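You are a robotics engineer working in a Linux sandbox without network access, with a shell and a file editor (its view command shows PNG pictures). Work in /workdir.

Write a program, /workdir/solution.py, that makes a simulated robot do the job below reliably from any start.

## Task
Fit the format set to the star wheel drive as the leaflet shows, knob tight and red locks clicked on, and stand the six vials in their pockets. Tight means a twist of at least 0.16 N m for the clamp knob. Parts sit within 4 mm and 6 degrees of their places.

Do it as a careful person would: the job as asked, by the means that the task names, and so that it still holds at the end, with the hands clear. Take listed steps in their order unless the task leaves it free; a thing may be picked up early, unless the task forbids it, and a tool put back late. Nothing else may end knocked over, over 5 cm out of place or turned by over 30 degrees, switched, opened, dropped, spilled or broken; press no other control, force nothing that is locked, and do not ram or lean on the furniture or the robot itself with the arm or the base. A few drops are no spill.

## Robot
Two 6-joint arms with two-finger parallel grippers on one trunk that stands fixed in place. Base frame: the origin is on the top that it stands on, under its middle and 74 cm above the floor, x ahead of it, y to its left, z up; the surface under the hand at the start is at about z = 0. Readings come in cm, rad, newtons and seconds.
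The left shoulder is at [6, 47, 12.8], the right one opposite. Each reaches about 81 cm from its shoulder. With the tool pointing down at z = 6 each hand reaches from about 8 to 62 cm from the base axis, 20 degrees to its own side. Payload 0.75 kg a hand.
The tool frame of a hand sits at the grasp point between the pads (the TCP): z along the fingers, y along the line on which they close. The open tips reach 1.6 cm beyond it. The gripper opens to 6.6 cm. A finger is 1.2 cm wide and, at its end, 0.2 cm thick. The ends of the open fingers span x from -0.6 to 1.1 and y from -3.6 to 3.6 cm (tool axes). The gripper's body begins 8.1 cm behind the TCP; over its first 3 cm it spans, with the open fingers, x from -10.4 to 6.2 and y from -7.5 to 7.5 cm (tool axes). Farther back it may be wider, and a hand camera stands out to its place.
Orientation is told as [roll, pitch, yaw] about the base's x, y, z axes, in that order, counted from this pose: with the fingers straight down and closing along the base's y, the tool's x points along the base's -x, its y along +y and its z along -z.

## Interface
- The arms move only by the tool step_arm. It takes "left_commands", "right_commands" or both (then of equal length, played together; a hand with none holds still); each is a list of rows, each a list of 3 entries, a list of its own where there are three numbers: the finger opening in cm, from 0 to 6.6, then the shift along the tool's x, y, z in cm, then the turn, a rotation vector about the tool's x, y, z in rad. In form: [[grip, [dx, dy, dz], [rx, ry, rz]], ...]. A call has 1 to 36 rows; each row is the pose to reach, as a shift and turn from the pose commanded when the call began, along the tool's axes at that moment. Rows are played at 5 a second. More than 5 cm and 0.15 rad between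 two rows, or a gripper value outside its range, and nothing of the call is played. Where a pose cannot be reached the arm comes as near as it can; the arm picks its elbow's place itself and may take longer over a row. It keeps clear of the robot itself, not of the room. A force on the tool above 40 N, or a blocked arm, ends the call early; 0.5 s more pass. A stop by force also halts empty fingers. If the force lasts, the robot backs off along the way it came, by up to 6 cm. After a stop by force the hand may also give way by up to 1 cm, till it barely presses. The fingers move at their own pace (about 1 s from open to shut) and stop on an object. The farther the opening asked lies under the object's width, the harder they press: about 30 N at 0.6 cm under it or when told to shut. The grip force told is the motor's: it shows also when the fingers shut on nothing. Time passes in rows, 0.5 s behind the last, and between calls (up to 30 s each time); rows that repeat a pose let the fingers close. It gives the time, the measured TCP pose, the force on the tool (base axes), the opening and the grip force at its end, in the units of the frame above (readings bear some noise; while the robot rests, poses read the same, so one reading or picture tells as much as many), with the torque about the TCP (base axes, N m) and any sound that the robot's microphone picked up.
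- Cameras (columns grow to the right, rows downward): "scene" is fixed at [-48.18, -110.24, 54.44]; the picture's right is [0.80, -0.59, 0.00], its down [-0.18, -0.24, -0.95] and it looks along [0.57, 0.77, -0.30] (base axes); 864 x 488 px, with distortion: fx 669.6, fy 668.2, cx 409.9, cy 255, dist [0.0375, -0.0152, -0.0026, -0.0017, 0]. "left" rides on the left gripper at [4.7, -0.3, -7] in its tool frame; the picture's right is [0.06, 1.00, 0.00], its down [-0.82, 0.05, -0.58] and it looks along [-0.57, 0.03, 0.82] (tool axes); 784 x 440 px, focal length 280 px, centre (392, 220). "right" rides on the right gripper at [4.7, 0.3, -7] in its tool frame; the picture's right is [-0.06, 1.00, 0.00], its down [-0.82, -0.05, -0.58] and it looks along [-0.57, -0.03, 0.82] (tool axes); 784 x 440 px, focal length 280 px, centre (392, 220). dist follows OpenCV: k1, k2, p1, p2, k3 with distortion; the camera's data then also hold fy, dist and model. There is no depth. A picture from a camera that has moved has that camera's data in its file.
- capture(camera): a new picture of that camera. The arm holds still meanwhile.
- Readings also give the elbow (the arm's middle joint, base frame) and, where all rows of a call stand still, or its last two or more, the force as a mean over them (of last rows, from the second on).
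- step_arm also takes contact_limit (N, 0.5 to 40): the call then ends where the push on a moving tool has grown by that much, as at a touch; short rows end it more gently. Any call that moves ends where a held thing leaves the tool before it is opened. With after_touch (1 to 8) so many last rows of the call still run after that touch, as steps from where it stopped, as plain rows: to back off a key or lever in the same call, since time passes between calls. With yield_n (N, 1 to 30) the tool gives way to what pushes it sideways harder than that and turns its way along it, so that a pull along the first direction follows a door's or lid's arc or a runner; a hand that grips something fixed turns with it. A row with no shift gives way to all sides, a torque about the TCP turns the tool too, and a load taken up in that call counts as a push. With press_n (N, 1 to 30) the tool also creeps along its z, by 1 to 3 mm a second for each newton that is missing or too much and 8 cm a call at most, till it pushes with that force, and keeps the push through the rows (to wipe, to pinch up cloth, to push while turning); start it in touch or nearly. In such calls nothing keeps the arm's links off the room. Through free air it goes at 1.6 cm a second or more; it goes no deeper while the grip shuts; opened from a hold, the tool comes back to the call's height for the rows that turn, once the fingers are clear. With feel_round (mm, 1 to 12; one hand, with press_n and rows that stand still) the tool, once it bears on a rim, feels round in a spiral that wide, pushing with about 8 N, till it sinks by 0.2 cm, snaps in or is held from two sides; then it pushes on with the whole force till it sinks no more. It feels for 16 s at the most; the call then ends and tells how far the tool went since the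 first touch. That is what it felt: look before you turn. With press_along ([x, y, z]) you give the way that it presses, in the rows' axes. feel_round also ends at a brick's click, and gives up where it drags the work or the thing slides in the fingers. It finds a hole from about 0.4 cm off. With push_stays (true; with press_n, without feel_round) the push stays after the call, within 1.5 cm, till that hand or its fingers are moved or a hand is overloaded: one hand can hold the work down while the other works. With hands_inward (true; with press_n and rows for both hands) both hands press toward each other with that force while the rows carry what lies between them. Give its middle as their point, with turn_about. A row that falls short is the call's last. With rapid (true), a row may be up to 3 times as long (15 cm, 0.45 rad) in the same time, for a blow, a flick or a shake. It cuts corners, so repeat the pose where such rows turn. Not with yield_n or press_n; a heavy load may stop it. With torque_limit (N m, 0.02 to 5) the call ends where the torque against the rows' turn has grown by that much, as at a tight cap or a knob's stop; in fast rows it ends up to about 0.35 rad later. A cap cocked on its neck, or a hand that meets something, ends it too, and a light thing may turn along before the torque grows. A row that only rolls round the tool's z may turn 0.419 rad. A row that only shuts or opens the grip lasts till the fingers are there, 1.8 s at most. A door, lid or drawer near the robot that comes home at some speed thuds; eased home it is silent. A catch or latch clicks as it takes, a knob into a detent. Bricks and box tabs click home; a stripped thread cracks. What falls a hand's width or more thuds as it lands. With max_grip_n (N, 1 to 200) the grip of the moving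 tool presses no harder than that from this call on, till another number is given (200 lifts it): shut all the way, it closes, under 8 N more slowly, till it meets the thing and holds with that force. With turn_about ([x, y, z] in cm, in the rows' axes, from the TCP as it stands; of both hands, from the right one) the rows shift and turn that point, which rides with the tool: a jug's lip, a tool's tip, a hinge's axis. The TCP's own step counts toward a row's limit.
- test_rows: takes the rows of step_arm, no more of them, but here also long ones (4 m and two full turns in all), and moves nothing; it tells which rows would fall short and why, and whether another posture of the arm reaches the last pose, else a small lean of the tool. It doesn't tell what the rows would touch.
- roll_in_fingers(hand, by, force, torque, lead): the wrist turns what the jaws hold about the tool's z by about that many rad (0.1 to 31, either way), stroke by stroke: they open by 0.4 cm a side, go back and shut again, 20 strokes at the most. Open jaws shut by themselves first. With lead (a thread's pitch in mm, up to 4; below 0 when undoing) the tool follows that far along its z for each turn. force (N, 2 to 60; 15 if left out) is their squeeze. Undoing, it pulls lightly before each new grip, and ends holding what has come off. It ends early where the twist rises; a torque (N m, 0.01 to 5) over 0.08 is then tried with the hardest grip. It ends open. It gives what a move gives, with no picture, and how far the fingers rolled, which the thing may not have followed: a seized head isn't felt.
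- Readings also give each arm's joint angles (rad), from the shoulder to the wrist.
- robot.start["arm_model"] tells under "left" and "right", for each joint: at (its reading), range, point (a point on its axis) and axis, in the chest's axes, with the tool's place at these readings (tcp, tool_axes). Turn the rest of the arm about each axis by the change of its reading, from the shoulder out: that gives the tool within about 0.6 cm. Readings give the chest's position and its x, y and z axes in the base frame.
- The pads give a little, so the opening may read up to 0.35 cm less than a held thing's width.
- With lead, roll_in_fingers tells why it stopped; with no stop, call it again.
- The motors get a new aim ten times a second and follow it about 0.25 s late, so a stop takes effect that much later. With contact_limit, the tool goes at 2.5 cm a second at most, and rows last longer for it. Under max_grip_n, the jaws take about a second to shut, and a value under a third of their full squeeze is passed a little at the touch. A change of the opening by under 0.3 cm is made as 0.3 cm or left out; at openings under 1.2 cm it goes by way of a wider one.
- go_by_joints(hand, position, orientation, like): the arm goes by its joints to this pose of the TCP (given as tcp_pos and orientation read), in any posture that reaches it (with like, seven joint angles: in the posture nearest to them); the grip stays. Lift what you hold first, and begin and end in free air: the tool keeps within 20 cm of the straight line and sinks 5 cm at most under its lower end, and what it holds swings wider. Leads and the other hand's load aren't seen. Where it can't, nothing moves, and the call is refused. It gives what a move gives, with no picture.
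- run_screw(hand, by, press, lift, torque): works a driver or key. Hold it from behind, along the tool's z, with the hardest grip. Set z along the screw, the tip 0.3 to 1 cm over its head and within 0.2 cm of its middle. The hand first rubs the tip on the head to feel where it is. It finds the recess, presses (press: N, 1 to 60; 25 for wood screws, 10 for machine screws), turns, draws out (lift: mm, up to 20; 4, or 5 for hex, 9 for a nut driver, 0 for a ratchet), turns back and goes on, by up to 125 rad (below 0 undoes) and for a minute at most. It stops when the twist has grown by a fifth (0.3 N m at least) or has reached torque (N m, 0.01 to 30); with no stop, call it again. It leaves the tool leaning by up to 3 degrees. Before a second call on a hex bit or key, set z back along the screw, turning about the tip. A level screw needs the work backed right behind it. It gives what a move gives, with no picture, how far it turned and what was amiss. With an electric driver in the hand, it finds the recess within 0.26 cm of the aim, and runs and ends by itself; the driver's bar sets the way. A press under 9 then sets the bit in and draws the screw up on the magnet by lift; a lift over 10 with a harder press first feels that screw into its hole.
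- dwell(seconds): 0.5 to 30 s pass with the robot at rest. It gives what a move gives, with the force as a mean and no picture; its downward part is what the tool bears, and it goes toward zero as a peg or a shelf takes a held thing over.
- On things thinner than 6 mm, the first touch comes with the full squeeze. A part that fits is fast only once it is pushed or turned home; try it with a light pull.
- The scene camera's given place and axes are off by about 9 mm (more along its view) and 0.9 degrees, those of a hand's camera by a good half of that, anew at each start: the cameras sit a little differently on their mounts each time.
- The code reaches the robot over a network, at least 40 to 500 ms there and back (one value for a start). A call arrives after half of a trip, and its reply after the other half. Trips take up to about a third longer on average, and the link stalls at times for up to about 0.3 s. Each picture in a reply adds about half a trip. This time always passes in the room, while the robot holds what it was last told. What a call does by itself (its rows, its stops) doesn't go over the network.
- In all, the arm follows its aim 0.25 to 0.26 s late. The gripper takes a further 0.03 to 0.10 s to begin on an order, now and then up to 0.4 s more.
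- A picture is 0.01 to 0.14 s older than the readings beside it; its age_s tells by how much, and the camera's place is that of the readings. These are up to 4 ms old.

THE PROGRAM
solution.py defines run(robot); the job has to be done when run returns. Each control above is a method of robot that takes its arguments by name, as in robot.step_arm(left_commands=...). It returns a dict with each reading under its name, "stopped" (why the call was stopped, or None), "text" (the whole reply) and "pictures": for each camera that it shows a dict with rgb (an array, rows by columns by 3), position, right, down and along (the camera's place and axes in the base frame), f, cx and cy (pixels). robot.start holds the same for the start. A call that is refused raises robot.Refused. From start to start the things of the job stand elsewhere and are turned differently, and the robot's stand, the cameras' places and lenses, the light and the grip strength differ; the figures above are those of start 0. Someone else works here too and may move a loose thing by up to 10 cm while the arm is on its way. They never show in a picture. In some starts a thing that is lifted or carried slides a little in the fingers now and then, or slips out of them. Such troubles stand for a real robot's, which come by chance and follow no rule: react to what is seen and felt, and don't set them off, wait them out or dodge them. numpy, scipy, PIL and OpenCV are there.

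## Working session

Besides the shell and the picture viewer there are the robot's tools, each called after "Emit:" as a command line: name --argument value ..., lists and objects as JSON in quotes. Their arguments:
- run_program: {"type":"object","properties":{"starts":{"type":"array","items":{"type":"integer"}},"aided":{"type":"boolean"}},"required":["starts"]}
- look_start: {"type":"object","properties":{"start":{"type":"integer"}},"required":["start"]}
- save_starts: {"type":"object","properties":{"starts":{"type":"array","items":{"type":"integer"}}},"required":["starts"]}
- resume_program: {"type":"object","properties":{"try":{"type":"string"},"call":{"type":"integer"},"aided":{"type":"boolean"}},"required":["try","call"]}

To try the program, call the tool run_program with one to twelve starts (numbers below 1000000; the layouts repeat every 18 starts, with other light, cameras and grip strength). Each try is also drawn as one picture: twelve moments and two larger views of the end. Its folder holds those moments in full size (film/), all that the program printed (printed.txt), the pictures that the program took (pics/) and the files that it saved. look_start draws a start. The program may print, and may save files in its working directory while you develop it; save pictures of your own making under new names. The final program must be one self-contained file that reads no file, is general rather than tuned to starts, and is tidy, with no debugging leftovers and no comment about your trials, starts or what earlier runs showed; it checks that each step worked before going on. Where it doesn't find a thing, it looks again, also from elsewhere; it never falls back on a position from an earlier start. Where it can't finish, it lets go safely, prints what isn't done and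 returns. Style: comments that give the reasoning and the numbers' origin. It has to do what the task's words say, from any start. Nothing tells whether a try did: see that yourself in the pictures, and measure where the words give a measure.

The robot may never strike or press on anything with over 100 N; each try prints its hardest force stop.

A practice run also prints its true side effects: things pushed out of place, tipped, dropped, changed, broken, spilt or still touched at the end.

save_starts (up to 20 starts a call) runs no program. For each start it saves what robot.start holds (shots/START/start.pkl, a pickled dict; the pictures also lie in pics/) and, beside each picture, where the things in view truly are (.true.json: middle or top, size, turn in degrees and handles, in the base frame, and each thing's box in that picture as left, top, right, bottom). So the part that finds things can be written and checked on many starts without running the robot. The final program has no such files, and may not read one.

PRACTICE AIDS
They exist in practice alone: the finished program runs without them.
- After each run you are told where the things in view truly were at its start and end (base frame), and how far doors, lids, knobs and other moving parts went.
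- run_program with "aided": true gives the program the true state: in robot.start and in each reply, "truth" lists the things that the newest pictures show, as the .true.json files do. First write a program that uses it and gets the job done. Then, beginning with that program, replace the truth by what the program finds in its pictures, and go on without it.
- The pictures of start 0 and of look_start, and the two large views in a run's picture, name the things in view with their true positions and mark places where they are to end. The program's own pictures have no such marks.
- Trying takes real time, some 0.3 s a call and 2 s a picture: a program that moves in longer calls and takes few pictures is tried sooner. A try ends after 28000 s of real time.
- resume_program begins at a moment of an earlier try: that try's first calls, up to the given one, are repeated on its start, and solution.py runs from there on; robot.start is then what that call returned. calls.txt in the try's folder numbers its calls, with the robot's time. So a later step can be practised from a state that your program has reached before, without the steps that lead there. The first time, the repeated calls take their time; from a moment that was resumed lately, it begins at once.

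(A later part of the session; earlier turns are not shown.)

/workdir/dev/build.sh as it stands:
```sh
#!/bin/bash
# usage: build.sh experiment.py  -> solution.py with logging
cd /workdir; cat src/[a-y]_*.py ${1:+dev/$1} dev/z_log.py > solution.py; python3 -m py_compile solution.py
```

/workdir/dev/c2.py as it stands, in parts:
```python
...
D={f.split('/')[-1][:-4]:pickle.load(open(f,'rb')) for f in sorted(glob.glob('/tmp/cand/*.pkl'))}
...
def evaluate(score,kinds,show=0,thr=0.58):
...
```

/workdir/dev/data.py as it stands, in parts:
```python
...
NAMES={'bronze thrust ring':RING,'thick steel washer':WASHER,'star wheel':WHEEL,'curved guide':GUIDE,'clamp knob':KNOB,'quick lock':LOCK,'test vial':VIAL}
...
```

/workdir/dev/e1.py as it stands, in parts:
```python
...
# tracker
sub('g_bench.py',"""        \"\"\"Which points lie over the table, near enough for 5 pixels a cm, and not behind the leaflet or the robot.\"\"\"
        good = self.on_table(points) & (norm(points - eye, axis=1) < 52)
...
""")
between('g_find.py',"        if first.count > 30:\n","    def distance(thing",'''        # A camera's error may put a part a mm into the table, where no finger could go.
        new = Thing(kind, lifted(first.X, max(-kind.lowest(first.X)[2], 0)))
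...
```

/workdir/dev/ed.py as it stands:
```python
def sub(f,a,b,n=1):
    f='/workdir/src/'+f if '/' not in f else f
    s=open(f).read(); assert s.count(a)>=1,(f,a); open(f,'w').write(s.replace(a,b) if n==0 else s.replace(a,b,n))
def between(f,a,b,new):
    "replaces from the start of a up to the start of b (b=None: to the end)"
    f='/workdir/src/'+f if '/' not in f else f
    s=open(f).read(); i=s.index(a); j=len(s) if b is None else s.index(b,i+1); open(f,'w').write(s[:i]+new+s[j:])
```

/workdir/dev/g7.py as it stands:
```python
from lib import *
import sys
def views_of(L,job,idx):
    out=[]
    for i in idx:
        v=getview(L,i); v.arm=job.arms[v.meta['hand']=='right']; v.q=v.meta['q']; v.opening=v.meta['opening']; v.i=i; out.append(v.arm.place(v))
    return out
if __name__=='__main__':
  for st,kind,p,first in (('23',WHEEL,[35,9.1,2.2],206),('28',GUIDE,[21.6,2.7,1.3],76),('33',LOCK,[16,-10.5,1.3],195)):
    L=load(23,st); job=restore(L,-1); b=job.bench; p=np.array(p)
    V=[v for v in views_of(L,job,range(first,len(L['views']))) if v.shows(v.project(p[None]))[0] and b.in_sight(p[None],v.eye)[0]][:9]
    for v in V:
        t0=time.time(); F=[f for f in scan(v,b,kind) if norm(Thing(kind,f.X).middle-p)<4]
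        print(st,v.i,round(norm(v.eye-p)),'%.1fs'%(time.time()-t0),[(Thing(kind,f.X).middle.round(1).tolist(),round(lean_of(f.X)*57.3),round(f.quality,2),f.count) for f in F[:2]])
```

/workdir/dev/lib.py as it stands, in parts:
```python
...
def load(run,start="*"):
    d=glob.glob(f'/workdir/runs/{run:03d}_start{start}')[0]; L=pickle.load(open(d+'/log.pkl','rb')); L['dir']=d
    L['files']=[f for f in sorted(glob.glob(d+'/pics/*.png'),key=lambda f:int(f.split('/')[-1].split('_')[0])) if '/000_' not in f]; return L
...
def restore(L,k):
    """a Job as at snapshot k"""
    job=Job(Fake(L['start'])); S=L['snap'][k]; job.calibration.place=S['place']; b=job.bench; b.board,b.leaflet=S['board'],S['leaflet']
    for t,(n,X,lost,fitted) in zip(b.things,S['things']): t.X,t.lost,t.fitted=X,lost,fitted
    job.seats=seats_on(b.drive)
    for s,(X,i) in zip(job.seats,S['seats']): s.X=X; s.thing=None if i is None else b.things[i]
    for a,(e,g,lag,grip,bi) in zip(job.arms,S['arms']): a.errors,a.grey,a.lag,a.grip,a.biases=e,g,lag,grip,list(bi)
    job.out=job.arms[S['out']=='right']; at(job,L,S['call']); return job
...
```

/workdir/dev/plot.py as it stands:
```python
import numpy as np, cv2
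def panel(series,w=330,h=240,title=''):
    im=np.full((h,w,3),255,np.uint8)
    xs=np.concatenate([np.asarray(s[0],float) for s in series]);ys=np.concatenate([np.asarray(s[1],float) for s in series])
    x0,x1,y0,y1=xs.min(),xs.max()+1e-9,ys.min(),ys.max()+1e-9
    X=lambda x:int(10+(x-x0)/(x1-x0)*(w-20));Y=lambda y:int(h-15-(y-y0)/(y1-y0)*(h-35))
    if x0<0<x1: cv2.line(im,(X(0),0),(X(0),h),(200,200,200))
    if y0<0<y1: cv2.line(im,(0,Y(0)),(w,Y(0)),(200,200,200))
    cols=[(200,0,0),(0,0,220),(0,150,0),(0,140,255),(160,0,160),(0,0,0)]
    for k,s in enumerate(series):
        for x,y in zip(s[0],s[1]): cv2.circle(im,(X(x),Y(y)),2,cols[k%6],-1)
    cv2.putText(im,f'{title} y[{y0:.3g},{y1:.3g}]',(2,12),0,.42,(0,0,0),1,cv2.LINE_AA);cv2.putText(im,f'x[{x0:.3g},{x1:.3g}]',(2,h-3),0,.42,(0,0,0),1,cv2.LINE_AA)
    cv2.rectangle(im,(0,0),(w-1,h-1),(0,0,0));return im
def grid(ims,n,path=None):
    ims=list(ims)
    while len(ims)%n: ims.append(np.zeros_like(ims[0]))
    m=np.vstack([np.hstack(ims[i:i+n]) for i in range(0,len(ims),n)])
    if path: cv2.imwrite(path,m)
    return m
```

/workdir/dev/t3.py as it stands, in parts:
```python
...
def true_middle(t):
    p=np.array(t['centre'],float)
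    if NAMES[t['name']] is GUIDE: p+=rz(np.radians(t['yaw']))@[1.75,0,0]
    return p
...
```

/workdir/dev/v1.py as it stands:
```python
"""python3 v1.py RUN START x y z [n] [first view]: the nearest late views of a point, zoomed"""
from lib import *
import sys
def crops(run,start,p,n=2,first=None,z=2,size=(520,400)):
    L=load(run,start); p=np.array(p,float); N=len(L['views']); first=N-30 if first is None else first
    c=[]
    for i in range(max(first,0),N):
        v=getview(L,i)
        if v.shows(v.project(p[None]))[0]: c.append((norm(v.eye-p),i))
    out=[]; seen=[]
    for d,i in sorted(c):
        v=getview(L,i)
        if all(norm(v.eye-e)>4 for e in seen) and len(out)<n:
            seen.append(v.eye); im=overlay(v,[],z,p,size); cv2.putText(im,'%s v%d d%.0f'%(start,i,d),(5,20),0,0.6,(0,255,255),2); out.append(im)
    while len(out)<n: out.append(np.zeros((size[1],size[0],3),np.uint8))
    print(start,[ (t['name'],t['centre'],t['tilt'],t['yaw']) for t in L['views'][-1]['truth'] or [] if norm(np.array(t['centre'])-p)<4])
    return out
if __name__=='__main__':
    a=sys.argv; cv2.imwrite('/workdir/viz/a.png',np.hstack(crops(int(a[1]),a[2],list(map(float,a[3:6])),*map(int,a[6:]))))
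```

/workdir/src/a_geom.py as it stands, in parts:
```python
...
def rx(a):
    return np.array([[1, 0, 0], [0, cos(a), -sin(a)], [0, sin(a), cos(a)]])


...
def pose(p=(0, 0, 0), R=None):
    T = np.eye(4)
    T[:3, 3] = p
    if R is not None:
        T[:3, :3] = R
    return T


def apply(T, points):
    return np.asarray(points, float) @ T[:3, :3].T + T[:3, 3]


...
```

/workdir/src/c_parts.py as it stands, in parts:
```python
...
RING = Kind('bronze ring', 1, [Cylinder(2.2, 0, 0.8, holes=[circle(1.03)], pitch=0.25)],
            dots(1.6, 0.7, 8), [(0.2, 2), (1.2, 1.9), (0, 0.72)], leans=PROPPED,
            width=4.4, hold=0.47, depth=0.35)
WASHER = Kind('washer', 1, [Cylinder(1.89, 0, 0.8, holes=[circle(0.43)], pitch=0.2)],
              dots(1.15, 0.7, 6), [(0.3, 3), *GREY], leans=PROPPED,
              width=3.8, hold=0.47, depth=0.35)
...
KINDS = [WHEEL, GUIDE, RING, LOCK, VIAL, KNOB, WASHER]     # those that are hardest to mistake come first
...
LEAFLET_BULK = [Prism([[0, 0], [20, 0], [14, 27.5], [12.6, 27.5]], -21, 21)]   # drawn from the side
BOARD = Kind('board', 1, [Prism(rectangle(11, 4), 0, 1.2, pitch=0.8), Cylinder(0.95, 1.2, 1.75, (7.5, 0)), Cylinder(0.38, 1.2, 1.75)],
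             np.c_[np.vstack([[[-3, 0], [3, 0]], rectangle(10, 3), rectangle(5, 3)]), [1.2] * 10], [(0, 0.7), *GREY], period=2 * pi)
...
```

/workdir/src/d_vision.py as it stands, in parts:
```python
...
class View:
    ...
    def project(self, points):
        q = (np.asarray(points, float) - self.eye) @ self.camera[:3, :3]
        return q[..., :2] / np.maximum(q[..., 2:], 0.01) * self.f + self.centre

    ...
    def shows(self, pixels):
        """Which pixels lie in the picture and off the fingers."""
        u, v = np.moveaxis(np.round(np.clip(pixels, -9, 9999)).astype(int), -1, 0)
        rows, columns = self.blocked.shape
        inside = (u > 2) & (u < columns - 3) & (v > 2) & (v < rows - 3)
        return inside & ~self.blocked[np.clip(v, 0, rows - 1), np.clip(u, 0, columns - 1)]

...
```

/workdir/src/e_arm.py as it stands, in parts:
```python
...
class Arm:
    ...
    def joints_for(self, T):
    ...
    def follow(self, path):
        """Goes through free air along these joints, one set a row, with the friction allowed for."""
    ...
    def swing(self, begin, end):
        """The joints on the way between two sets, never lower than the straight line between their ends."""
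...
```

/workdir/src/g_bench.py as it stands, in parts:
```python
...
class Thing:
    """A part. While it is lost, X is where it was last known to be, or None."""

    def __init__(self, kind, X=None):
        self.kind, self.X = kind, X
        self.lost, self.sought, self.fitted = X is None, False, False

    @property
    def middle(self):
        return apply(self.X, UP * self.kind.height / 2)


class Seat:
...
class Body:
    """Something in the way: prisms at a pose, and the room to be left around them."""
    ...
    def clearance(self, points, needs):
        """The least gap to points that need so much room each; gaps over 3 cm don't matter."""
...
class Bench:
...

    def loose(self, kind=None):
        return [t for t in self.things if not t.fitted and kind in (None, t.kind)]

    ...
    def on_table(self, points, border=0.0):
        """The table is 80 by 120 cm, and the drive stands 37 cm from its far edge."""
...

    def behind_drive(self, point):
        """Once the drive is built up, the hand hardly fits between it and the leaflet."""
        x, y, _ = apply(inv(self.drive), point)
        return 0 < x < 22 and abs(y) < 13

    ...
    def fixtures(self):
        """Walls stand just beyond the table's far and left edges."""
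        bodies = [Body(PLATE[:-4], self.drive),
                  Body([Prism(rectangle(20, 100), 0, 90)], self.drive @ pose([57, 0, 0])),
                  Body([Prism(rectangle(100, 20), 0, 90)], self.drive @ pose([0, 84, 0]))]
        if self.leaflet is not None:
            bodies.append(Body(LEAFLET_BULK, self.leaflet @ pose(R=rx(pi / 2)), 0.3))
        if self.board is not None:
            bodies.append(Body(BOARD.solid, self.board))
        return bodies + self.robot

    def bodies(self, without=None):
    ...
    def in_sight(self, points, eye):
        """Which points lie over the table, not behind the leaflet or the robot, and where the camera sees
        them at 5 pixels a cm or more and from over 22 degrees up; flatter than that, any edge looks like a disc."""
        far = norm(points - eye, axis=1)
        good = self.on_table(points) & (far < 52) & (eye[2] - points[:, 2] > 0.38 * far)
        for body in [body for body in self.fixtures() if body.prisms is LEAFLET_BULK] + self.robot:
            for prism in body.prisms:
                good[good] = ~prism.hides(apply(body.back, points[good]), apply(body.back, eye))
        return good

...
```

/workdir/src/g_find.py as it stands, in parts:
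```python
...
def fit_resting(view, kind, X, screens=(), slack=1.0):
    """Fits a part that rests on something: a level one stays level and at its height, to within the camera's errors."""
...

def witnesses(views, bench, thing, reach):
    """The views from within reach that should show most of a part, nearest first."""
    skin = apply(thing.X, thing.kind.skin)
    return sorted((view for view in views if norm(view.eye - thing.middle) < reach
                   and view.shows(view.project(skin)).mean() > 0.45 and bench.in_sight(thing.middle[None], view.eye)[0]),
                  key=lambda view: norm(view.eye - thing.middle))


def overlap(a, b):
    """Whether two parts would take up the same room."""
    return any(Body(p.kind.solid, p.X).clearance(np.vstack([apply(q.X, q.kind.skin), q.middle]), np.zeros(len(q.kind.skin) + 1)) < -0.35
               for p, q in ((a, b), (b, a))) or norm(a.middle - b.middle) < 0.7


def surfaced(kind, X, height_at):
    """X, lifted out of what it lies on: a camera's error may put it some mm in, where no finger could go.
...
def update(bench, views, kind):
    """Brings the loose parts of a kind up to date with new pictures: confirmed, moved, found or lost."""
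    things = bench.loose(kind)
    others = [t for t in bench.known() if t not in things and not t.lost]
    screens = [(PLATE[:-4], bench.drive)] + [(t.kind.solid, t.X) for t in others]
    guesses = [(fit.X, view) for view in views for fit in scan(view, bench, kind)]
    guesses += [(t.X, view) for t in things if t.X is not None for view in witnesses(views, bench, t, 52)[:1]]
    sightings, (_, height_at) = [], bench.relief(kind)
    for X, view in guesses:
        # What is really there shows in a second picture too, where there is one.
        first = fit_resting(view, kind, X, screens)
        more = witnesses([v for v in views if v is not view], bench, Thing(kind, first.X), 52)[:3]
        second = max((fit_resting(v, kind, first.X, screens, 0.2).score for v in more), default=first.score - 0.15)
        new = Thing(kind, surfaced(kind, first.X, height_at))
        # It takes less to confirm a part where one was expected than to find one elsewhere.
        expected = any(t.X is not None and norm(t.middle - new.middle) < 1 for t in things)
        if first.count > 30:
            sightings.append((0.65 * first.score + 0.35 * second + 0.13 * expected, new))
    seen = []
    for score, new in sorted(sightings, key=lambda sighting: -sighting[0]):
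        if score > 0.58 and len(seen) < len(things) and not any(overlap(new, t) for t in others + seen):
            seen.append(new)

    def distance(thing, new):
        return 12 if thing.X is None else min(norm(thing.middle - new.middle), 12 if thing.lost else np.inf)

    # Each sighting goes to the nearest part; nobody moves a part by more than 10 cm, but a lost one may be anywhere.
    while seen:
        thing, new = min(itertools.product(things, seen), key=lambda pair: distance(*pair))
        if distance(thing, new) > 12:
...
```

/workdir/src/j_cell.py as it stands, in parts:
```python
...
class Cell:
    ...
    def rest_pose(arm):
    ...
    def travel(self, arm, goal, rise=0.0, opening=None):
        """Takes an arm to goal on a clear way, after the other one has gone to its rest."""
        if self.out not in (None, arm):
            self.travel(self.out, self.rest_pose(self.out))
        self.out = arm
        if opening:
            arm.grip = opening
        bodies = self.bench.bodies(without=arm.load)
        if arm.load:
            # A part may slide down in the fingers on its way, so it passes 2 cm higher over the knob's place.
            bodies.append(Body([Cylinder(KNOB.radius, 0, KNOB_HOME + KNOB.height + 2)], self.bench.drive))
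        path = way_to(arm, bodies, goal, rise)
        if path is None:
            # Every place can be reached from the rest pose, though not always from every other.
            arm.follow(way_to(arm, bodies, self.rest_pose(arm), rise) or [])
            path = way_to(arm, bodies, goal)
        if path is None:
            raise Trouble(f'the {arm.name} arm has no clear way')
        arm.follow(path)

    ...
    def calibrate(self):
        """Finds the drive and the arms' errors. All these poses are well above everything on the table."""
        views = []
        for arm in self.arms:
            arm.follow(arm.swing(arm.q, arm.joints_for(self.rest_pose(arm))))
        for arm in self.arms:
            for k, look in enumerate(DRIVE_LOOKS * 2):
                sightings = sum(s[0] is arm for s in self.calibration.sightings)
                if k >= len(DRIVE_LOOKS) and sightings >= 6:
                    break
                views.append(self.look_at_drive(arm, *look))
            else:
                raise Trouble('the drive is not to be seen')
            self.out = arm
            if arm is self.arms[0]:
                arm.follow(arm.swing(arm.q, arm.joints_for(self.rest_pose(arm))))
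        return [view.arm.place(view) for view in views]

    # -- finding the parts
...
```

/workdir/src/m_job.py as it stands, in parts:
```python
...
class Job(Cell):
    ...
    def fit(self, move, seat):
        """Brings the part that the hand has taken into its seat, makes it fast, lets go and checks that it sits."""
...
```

```bash
cd /workdir/dev && cat > c3.py <<'EOF'
from c2 import *
def make(w,agg,single=0.15,edge=0.3,n=3,pen=0.08):
    def s(r,kind):
        flat=kind in('bronze ring','washer')
        if flat and abs(r['first'][4])<edge: return None
        p=pen*(r['X'][2,2]<0.999); f=r['first'][1]-p
        o=[m[1]-p for m in r['more'][:n] if m[2]>30 and not(flat and abs(m[4])<edge)]
        return w*f+(1-w)*(agg(o) if o else f-single)
    return s
top2=lambda o: np.mean(sorted(o)[-2:])
for name,f in (('max',make(.65,max)),('mean .5',make(.5,np.mean,0.1)),('top2 .5',make(.5,top2,0.1)),('mean .35',make(.35,np.mean,0.08))):
    print('--',name); evaluate(f,K)
evaluate(make(.5,np.mean,0.1),['vial','knob','washer'],3)
EOF
python3 c3.py
```

```text
-- max
bronze ring  true min [0.72 0.75 0.75 0.78] | false max [0 0 0 0 0] | margins [('23_25', 0.72), ('24_51', 0.75), ('23_33', 0.75)]
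lock         true min [0.8 0.8 0.8 0.8] | false max [0.55 0.49 0.41 0.39 0.37] | margins [('22_6', 0.32), ('24_48', 0.32), ('22_7', 0.43)]
vial         true min [0.56 0.64 0.65 0.66] | false max [0.62 0.6  0.55 0.54 0.53] | margins [('22_13', 0.07), ('24_36', 0.1), ('24_45', 0.15)]
knob         true min [0.59 0.61 0.62 0.63] | false max [0.64 0.61 0.6  0.59 0.59] | margins [('24_48', 0.04), ('22_14', 0.04), ('24_44', 0.09)]
washer       true min [0.66 0.69 0.71 0.71] | false max [0.57 0.49 0.45 0.39 0.38] | margins [('24_39', 0.14), ('24_51', 0.27), ('22_11', 0.28)]
guide        true min [0.82 0.83 0.84 0.85] | false max [0.9  0.89 0.84 0.81 0.81] | margins [('23_26', 0.04), ('23_23', 0.05), ('24_44', 0.06)]
-- mean .5
bronze ring  true min [0.7  0.72 0.74 0.77] | false max [0 0 0 0 0] | margins [('23_25', 0.7), ('24_51', 0.72), ('23_33', 0.74)]
lock         true min [0.77 0.77 0.78 0.79] | false max [0.45 0.4  0.39 0.34 0.32] | margins [('24_48', 0.39), ('22_6', 0.41), ('22_7', 0.45)]
vial         true min [0.57 0.64 0.65 0.66] | false max [0.62 0.6  0.55 0.54 0.53] | margins [('22_13', 0.07), ('24_36', 0.1), ('24_39', 0.13)]
knob         true min [0.57 0.58 0.59 0.6 ] | false max [0.64 0.58 0.58 0.58 0.55] | margins [('22_14', 0.06), ('24_48', 0.09), ('24_39', 0.09)]
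washer       true min [0.65 0.66 0.68 0.71] | false max [0.57 0.41 0.39 0.36 0.31] | margins [('24_39', 0.08), ('22_6', 0.33), ('24_51', 0.34)]
guide        true min [0.8  0.81 0.83 0.83] | false max [0.8  0.8  0.77 0.76 0.76] | margins [('23_23', 0.08), ('23_22', 0.11), ('23_26', 0.11)]
-- top2 .5
bronze ring  true min [0.71 0.73 0.74 0.78] | false max [0 0 0 0 0] | margins [('23_25', 0.71), ('24_51', 0.73), ('23_33', 0.74)]
lock         true min [0.79 0.79 0.79 0.79] | false max [0.47 0.47 0.39 0.37 0.32] | margins [('24_48', 0.33), ('22_6', 0.39), ('22_7', 0.45)]
vial         true min [0.57 0.64 0.65 0.66] | false max [0.62 0.6  0.55 0.54 0.53] | margins [('22_13', 0.07), ('24_36', 0.1), ('24_39', 0.13)]
knob         true min [0.58 0.58 0.6  0.62] | false max [0.64 0.59 0.58 0.58 0.58] | margins [('22_14', 0.05), ('24_48', 0.07), ('24_44', 0.07)]
washer       true min [0.65 0.66 0.68 0.71] | false max [0.57 0.42 0.39 0.36 0.32] | margins [('24_39', 0.08), ('22_6', 0.33), ('22_11', 0.34)]
guide        true min [0.8  0.81 0.84 0.86] | false max [0.82 0.82 0.79 0.79 0.78] | margins [('23_23', 0.06), ('23_26', 0.1), ('22_4', 0.1)]
-- mean .35
bronze ring  true min [0.69 0.69 0.73 0.77] | false max [0 0 0 0 0] | margins [('23_25', 0.69), ('24_51', 0.69), ('23_33', 0.73)]
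lock         true min [0.73 0.76 0.76 0.77] | false max [0.43 0.37 0.37 0.35 0.28] | margins [('24_48', 0.4), ('22_6', 0.42), ('22_7', 0.45)]
vial         true min [0.57 0.64 0.65 0.66] | false max [0.62 0.6  0.55 0.54 0.53] | margins [('22_13', 0.07), ('24_36', 0.1), ('24_39', 0.13)]
knob         true min [0.56 0.57 0.58 0.6 ] | false max [0.64 0.58 0.57 0.57 0.55] | margins [('22_14', 0.07), ('24_44', 0.08), ('24_39', 0.09)]
washer       true min [0.63 0.66 0.7  0.71] | false max [0.57 0.38 0.33 0.29 0.26] | margins [('24_39', 0.05), ('22_6', 0.34), ('22_11', 0.4)]
guide        true min [0.8  0.8  0.81 0.83] | false max [0.77 0.76 0.75 0.75 0.75] | margins [('23_22', 0.09), ('22_4', 0.09), ('23_23', 0.11)]
vial         true min [0.57 0.64 0.65 0.66] | false max [0.62 0.6  0.55 0.54 0.53] | margins [('22_13', 0.07), ('24_36', 0.1), ('24_39', 0.13)]
      22_13 T [ 44. -51.   4.] lean 0 0.62/103/33/1.0 
            F [65.  2.  1.] lean 99 0.63/115/54/0.1
      24_36 T [ 40. -53.   4.] lean 0 0.70/105/32/1.0 
            F [53. 15.  2.] lean 77 0.68/88/42/0.2
      24_39 T [ 12. -28.   4.] lean 0 0.79/107/33/0.9 0.77/114/38/0.8 0.68/115/54/0.5 
            F [60.  2.  2.] lean 87 0.75/33/48/0.8
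knob         true min [0.57 0.58 0.59 0.6 ] | false max [0.64 0.58 0.58 0.58 0.55] | margins [('22_14', 0.06), ('24_48', 0.09), ('24_39', 0.09)]
      22_14 T [21. 36.  2.] lean 180 0.70/141/42/-0.6 0.71/141/32/-0.9 0.71/140/36/-0.8 0.60/91/45/-0.4 
            F [50.  4.  2.] lean 58 0.66/126/31/0.1 0.43/139/28/0.0 0.67/126/29/0.1 0.63/121/31/0.1 0.51/80/34/0.1
      24_48 T [30. 36.  2.] lean 67 0.69/106/42/0.5 0.69/114/31/0.3 0.58/105/32/0.0 
            F [55. -1.  2.] lean 57 0.63/126/49/0.0 0.42/115/29/0.0 0.42/121/30/-0.0 0.70/58/32/0.1 0.44/109/32/0.0
      24_39 T [33. 44.  1.] lean 0 0.79/93/34/0.9 
            F [ 63. -61.   2.] lean 91 0.77/33/38/0.1
washer       true min [0.65 0.66 0.68 0.71] | false max [0.57 0.41 0.39 0.36 0.31] | margins [('24_39', 0.08), ('22_6', 0.33), ('24_51', 0.34)]
      24_39 T [50. 44.  0.] lean 0 0.74/108/37/0.8 0.67/105/32/0.9 0.47/106/32/0.9 
            F [18. 19.  1.] lean 31 0.70/39/30/0.7 0.28/42/31/0.2 0.37/106/35/0.0 0.54/106/42/0.0 0.26/105/43/0.3
      22_6 T [35. -2.  2.] lean 0 0.81/107/30/0.9 0.65/106/20/0.9 0.74/59/21/1.0 0.61/106/21/0.8 0.73/106/22/0.9 
            F [ 55. -27.   0.] lean 0 0.50/83/46/0.5 0.25/102/32/0.9 0.33/108/38/0.5 0.37/73/39/0.7 0.31/108/42/0.7
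      24_51 T [33. -3.  2.] lean 0 0.76/107/35/0.9 0.58/107/21/0.8 0.73/40/22/1.0 0.75/106/23/0.9 0.59/107/24/0.7 
            F [ 49. -22.   0.] lean 0 0.70/33/50/0.6 0.08/107/33/0.9 0.05/67/37/0.5 0.08/93/39/0.6 0.02/39/40/0.6
```

```bash
cd /workdir/dev && cat > c4.py <<'EOF'
import lib
from c2 import *
KIND={k.name:k for k in lib.KINDS}
for name,d in D.items():
    r,s=name.split('_'); S=lib.load(int(r),s)['snap'][0]; body=lib.Body(lib.LEAFLET_BULK,S['leaflet']@lib.pose(R=lib.rx(np.pi/2)))
    for kind in d:
        sk=KIND[kind].skin; d[kind]['rows']=[r for r in d[kind]['rows'] if body.clearance(lib.apply(r['X'],sk),np.zeros(len(sk)))>-0.5]
def make(w,agg,single=0.15,edge=0.3,n=3,pen=0.08):
    def s(r,kind):
        flat=kind in('bronze ring','washer')
        if flat and abs(r['first'][4])<edge: return None
        p=pen*(r['X'][2,2]<0.999); f=r['first'][1]-p
        o=[m[1]-p for m in r['more'][:n] if m[2]>30 and not(flat and abs(m[4])<edge)]
        return w*f+(1-w)*(agg(o) if o else f-single)
    return s
top2=lambda o: np.mean(sorted(o)[-2:])
for name,f in (('max',make(.65,max)),('top2 .5',make(.5,top2,0.1))):
    print('--',name); evaluate(f,K)
evaluate(make(.5,top2,0.1),['vial','knob'],4)
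EOF
python3 c4.py
```

```text
-- max
bronze ring  true min [0.72 0.75 0.75 0.78] | false max [0 0 0 0 0] | margins [('23_25', 0.72), ('24_51', 0.75), ('23_33', 0.75)]
lock         true min [0.8 0.8 0.8 0.8] | false max [0.55 0.49 0.41 0.39 0.37] | margins [('22_6', 0.32), ('24_48', 0.32), ('22_7', 0.43)]
vial         true min [0.56 0.64 0.65 0.66] | false max [0.48 0.46 0.43 0.43 0.42] | margins [('22_13', 0.17), ('24_45', 0.24), ('24_36', 0.24)]
knob         true min [0.59 0.61 0.62 0.63] | false max [0.64 0.58 0.54 0.52 0.52] | margins [('24_39', 0.09), ('24_50', 0.1), ('24_44', 0.12)]
washer       true min [0.66 0.69 0.71 0.71] | false max [0.57 0.49 0.45 0.39 0.38] | margins [('24_39', 0.14), ('24_51', 0.27), ('22_11', 0.28)]
guide        true min [0.82 0.83 0.84 0.85] | false max [0.9  0.89 0.84 0.81 0.81] | margins [('23_26', 0.04), ('23_23', 0.05), ('24_44', 0.06)]
-- top2 .5
bronze ring  true min [0.71 0.73 0.74 0.78] | false max [0 0 0 0 0] | margins [('23_25', 0.71), ('24_51', 0.73), ('23_33', 0.74)]
lock         true min [0.79 0.79 0.79 0.79] | false max [0.47 0.47 0.39 0.37 0.32] | margins [('24_48', 0.33), ('22_6', 0.39), ('22_7', 0.45)]
vial         true min [0.57 0.64 0.65 0.66] | false max [0.41 0.4  0.39 0.38 0.35] | margins [('22_13', 0.24), ('23_25', 0.3), ('24_45', 0.31)]
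knob         true min [0.58 0.58 0.6  0.62] | false max [0.64 0.58 0.53 0.52 0.51] | margins [('24_39', 0.09), ('24_44', 0.1), ('24_50', 0.11)]
washer       true min [0.65 0.66 0.68 0.71] | false max [0.57 0.42 0.39 0.36 0.32] | margins [('24_39', 0.08), ('22_6', 0.33), ('22_11', 0.34)]
guide        true min [0.8  0.81 0.84 0.86] | false max [0.82 0.82 0.79 0.79 0.78] | margins [('23_23', 0.06), ('23_26', 0.1), ('22_4', 0.1)]
vial         true min [0.57 0.64 0.65 0.66] | false max [0.41 0.4  0.39 0.38 0.35] | margins [('22_13', 0.24), ('23_25', 0.3), ('24_45', 0.31)]
      22_13 T [ 44. -51.   4.] lean 0 0.62/103/33/1.0 
            F [ 56. -12.   4.] lean 0 0.54/54/35/0.6 0.11/96/30/0.8 0.14/115/32/0.7 0.07/62/32/0.9 0.22/114/36/0.7
      23_25 T [ 18. -38.   4.] lean 0 0.68/104/33/0.9 0.70/110/37/0.8 
            F [ 57. -10.   4.] lean 0 0.50/57/43/0.7 0.18/115/31/0.7 0.28/115/32/0.7 0.29/110/33/0.8 0.33/74/35/0.7
      24_45 T [ 40. -46.   4.] lean 0 0.66/101/32/1.0 0.67/101/31/1.0 
            F [ 55. -12.   4.] lean 0 0.57/49/35/0.6 0.12/78/30/0.8 0.15/114/32/0.7 0.10/54/33/0.9 0.30/115/36/0.7
      24_36 T [ 40. -53.   4.] lean 0 0.70/105/32/1.0 
            F [ 18. -48.   1.] lean 92 0.57/99/59/-0.9 0.13/115/33/0.3 0.33/115/33/-0.5 0.14/114/36/-0.6
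knob         true min [0.58 0.58 0.6  0.62] | false max [0.64 0.58 0.53 0.52 0.51] | margins [('24_39', 0.09), ('24_44', 0.1), ('24_50', 0.11)]
      24_39 T [33. 44.  1.] lean 0 0.79/93/34/0.9 
            F [ 63. -61.   2.] lean 91 0.77/33/38/0.1
      24_44 T [19. 36.  2.] lean 180 0.72/140/56/-0.4 0.65/142/31/-0.8 0.61/132/32/-0.8 0.61/140/36/-0.7 
            F [61. 62.  2.] lean 90 0.63/95/42/0.0
      24_50 T [21. 36.  1.] lean 180 0.67/138/52/-0.4 0.67/148/30/-0.9 0.62/146/32/-0.9 0.58/59/45/-0.4 
            F [38. -7.  3.] lean 57 0.60/106/50/0.1 0.50/108/24/0.1 0.19/79/25/0.5 0.46/98/26/0.1 0.09/109/27/-0.0
      24_48 T [30. 36.  2.] lean 67 0.69/106/42/0.5 0.69/114/31/0.3 0.58/105/32/0.0 
            F [50. 29.  3.] lean 65 0.57/77/53/1.0 0.47/118/27/0.1 0.12/141/30/-0.0 0.44/87/48/1.0 0.19/89/49/0.9
```

```bash
cd /workdir/dev && python3 - <<'EOF'
from ed import *
between('g_find.py','def witnesses(','def overlap(','''def is_edge_on(view, thing):
    """Seen from under 17 degrees, a ring or a washer looks like any two straight edges."""
    to_eye = view.eye - thing.middle
    return thing.kind in (RING, WASHER) and abs(to_eye @ thing.X[:3, 2]) < 0.3 * norm(to_eye)


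def witnesses(views, bench, thing, reach):
    """The views from within reach that should show most of a part, nearest first."""
    skin = apply(thing.X, thing.kind.skin)
    return sorted((view for view in views if norm(view.eye - thing.middle) < reach
                   and view.shows(view.project(skin)).mean() > 0.45 and bench.in_sight(thing.middle[None], view.eye)[0]),
                  key=lambda view: norm(view.eye - thing.middle))


''')
between('g_find.py','''        # What is really there shows''','''    seen = []''','''        first = fit_resting(view, kind, X, screens)
        new = Thing(kind, surfaced(kind, first.X, height_at))
        if first.count <= 30 or is_edge_on(view, new) or not bench.has_place_for(new):
            continue
        # What is really there shows in other pictures too; in one out of three, something may hide it.
        more = witnesses([v for v in views if v is not view and not is_edge_on(v, new)], bench, new, 52)[:3]
        fits = [fit_resting(v, kind, first.X, screens, 0.2) for v in more]
        backing = np.mean(sorted(fit.score for fit in fits if fit.count > 30)[-2:] or [first.score - 0.1])
        # It takes less to confirm a part where one was expected than to find one elsewhere.
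        expected = any(t.X is not None and norm(t.middle - new.middle) < 1 for t in things)
        sightings.append(((first.score + backing) / 2 + 0.13 * expected, new))
''')
sub('g_find.py','if score > 0.58 and','if score > 0.57 and')
sub('g_bench.py','''    def behind_drive(self, point):''','''    def has_place_for(self, thing):
        """No part lies on the table's rim or in the leaflet, though their edges and drawings may look like one."""
        skin = apply(thing.X, thing.kind.skin)
        return self.on_table(thing.middle, 2) and self.leaflet_body.clearance(skin, np.zeros(len(skin))) > -0.8

    def behind_drive(self, point):''')
sub('g_bench.py','''        if self.leaflet is not None:
            bodies.append(Body(LEAFLET_BULK, self.leaflet @ pose(R=rx(pi / 2)), 0.3))
        if self.board is not None:
            bodies.append(Body(BOARD.solid, self.board))
        return bodies + self.robot
''','''        if self.board is not None:
            bodies.append(Body(BOARD.solid, self.board))
        return bodies + [self.leaflet_body] + self.robot
''')
sub('g_bench.py','''    def loose(self, kind=None):''','''    @property
    def leaflet_body(self):
        return Body(LEAFLET_BULK, self.leaflet @ pose(R=rx(pi / 2)), 0.3)

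    def loose(self, kind=None):''')
sub('g_bench.py','''        for body in [body for body in self.fixtures() if body.prisms is LEAFLET_BULK] + self.robot:''','''        for body in [self.leaflet_body] + self.robot:''')
EOF
grep -n "fixtures()\|bodies()\|in_sight\|\.bodies(" ../src/*.py | cut -c1-140
```

```text
../src/g_bench.py:108:        return self.fixtures() + [Body(t.kind.solid, t.X) for t in self.known(without)]
../src/g_bench.py:124:    def in_sight(self, points, eye):
../src/g_find.py:34:    pixels = pixels[bench.in_sight(view.on_plane(pixels, kind.marks[0, 2]), view.eye)]
../src/g_find.py:112:                   and view.shows(view.project(skin)).mean() > 0.45 and bench.in_sight(thing.middle[None], view.eye)[0]
../src/h_plan.py:80:        self.bodies = bench.bodies(without=thing)
../src/i_travel.py:85:        room = np.min([prism.distance(apply(body.back, spots)) for body in bench.fixtures()[1:] for prism in body.pris
../src/i_travel.py:91:        bodies = self.bench.fixtures()
../src/i_travel.py:108:        good[good] = self.bench.in_sight(self.spots[good], view.eye)
../src/j_cell.py:32:        bodies = self.bench.bodies(without=arm.load)
../src/m_job.py:17:        self.travel(arm, stand_off(arm, self.bench.bodies(), planned @ move.grasp, VIAL_TOP), opening=OPEN)
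../src/m_job.py:24:        if clearances(self.bench.bodies(without=thing), T, hand_points(move.opening)).min() < -0.3:
../src/m_job.py:67:        self.travel(arm, stand_off(arm, self.bench.bodies(), arm.tool, SAFE_HEIGHT), rise=3.5)
```

```bash
cd /workdir/dev && python3 - <<'EOF'
from ed import *
sub('j_cell.py','''            self.out = arm
            if arm is self.arms[0]:
                arm.follow(arm.swing(arm.q, arm.joints_for(self.rest_pose(arm))))
''','''            if arm is self.arms[0]:
                arm.follow(arm.swing(arm.q, arm.joints_for(self.rest_pose(arm))))
        self.out = self.arms[1]
''')
EOF
cat > g8.py <<'EOF'
from lib import *
from g7 import views_of
from data import NAMES
from t3 import true_middle
import sys,resource
cv2.setNumThreads(1)
for a in sys.argv[1:]:
    run,st=a.split('_'); L=load(int(run),st); job=restore(L,0); b=job.bench
    n=sum(m['call']<=L['snap'][0]['call'] for m in L['views']); V=views_of(L,job,range(n)); truth=[]
    for v in V: truth+=[t for t in v.meta['truth'] or [] if t['name'] in NAMES and not any(t['centre']==u['centre'] for u in truth)]
    b.things=[Thing(k) for k in KINDS for _ in range(k.count)]; out=[]
    for kind in KINDS:
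        update(b,V,kind); T=[t for t in truth if NAMES[t['name']] is kind]
        for t in b.loose(kind):
            d=min([norm(t.middle-true_middle(u)) for u in T]) if t.X is not None else None
            out.append(kind.name[:2]+('MISSING' if d is None else '%.1f'%d if d<1.5 else '??%s'%t.middle.round()))
    print(a,' '.join(out),'rss',resource.getrusage(0).ru_maxrss//1024,'cpu',round(time.process_time()),flush=True)
EOF
export OMP_NUM_THREADS=1 OPENBLAS_NUM_THREADS=1; (python3 g8.py 24_51 24_44 22_13 > g8a.txt 2>&1 & python3 g8.py 24_50 24_48 24_39 > g8b.txt 2>&1; wait); cat g8a.txt g8b.txt
```

```text
24_51 st0.6 st0.5 gu0.3 gu0.4 br0.5 lo0.3 lo0.2 lo??[ 41. -20.   1.] lo0.4 vi0.5 vi0.4 vi0.3 vi0.2 vi0.2 vi0.2 kn0.5 wa0.4 rss 213 cpu 129
24_44 st0.4 st0.2 gu0.2 gu0.4 br0.2 lo0.4 lo0.3 lo0.2 lo0.1 vi0.3 vi0.2 vi0.6 vi0.3 vi0.4 vi0.2 kn0.3 wa0.4 rss 246 cpu 271
22_13 st0.2 st0.4 gu0.1 gu0.2 br0.6 lo0.2 lo0.2 lo0.0 lo0.5 vi0.3 vi0.2 vi0.1 vi0.2 vi0.3 viMISSING kn0.4 wa0.2 rss 246 cpu 405
24_50 st0.7 st0.6 gu0.9 gu0.5 br0.4 lo1.1 lo1.1 lo1.3 lo0.8 vi1.1 vi1.1 vi0.7 vi1.0 vi0.8 vi1.2 kn0.7 wa0.3 rss 214 cpu 140
24_48 st0.1 st0.2 gu0.2 gu0.3 br0.1 lo0.2 lo0.3 lo0.4 lo0.2 vi0.2 vi0.0 vi0.3 vi0.1 vi0.1 vi0.2 kn0.6 wa0.3 rss 239 cpu 275
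24_39 st0.1 st0.2 gu0.4 gu0.2 br0.6 lo0.3 lo0.3 lo0.5 lo0.3 vi0.6 vi0.5 vi0.5 vi0.5 vi0.6 vi0.3 kn0.5 wa0.6 rss 240 cpu 407
```

```bash
cd /workdir/dev && ./build.sh x_job.py
```

```text
(no output)
```

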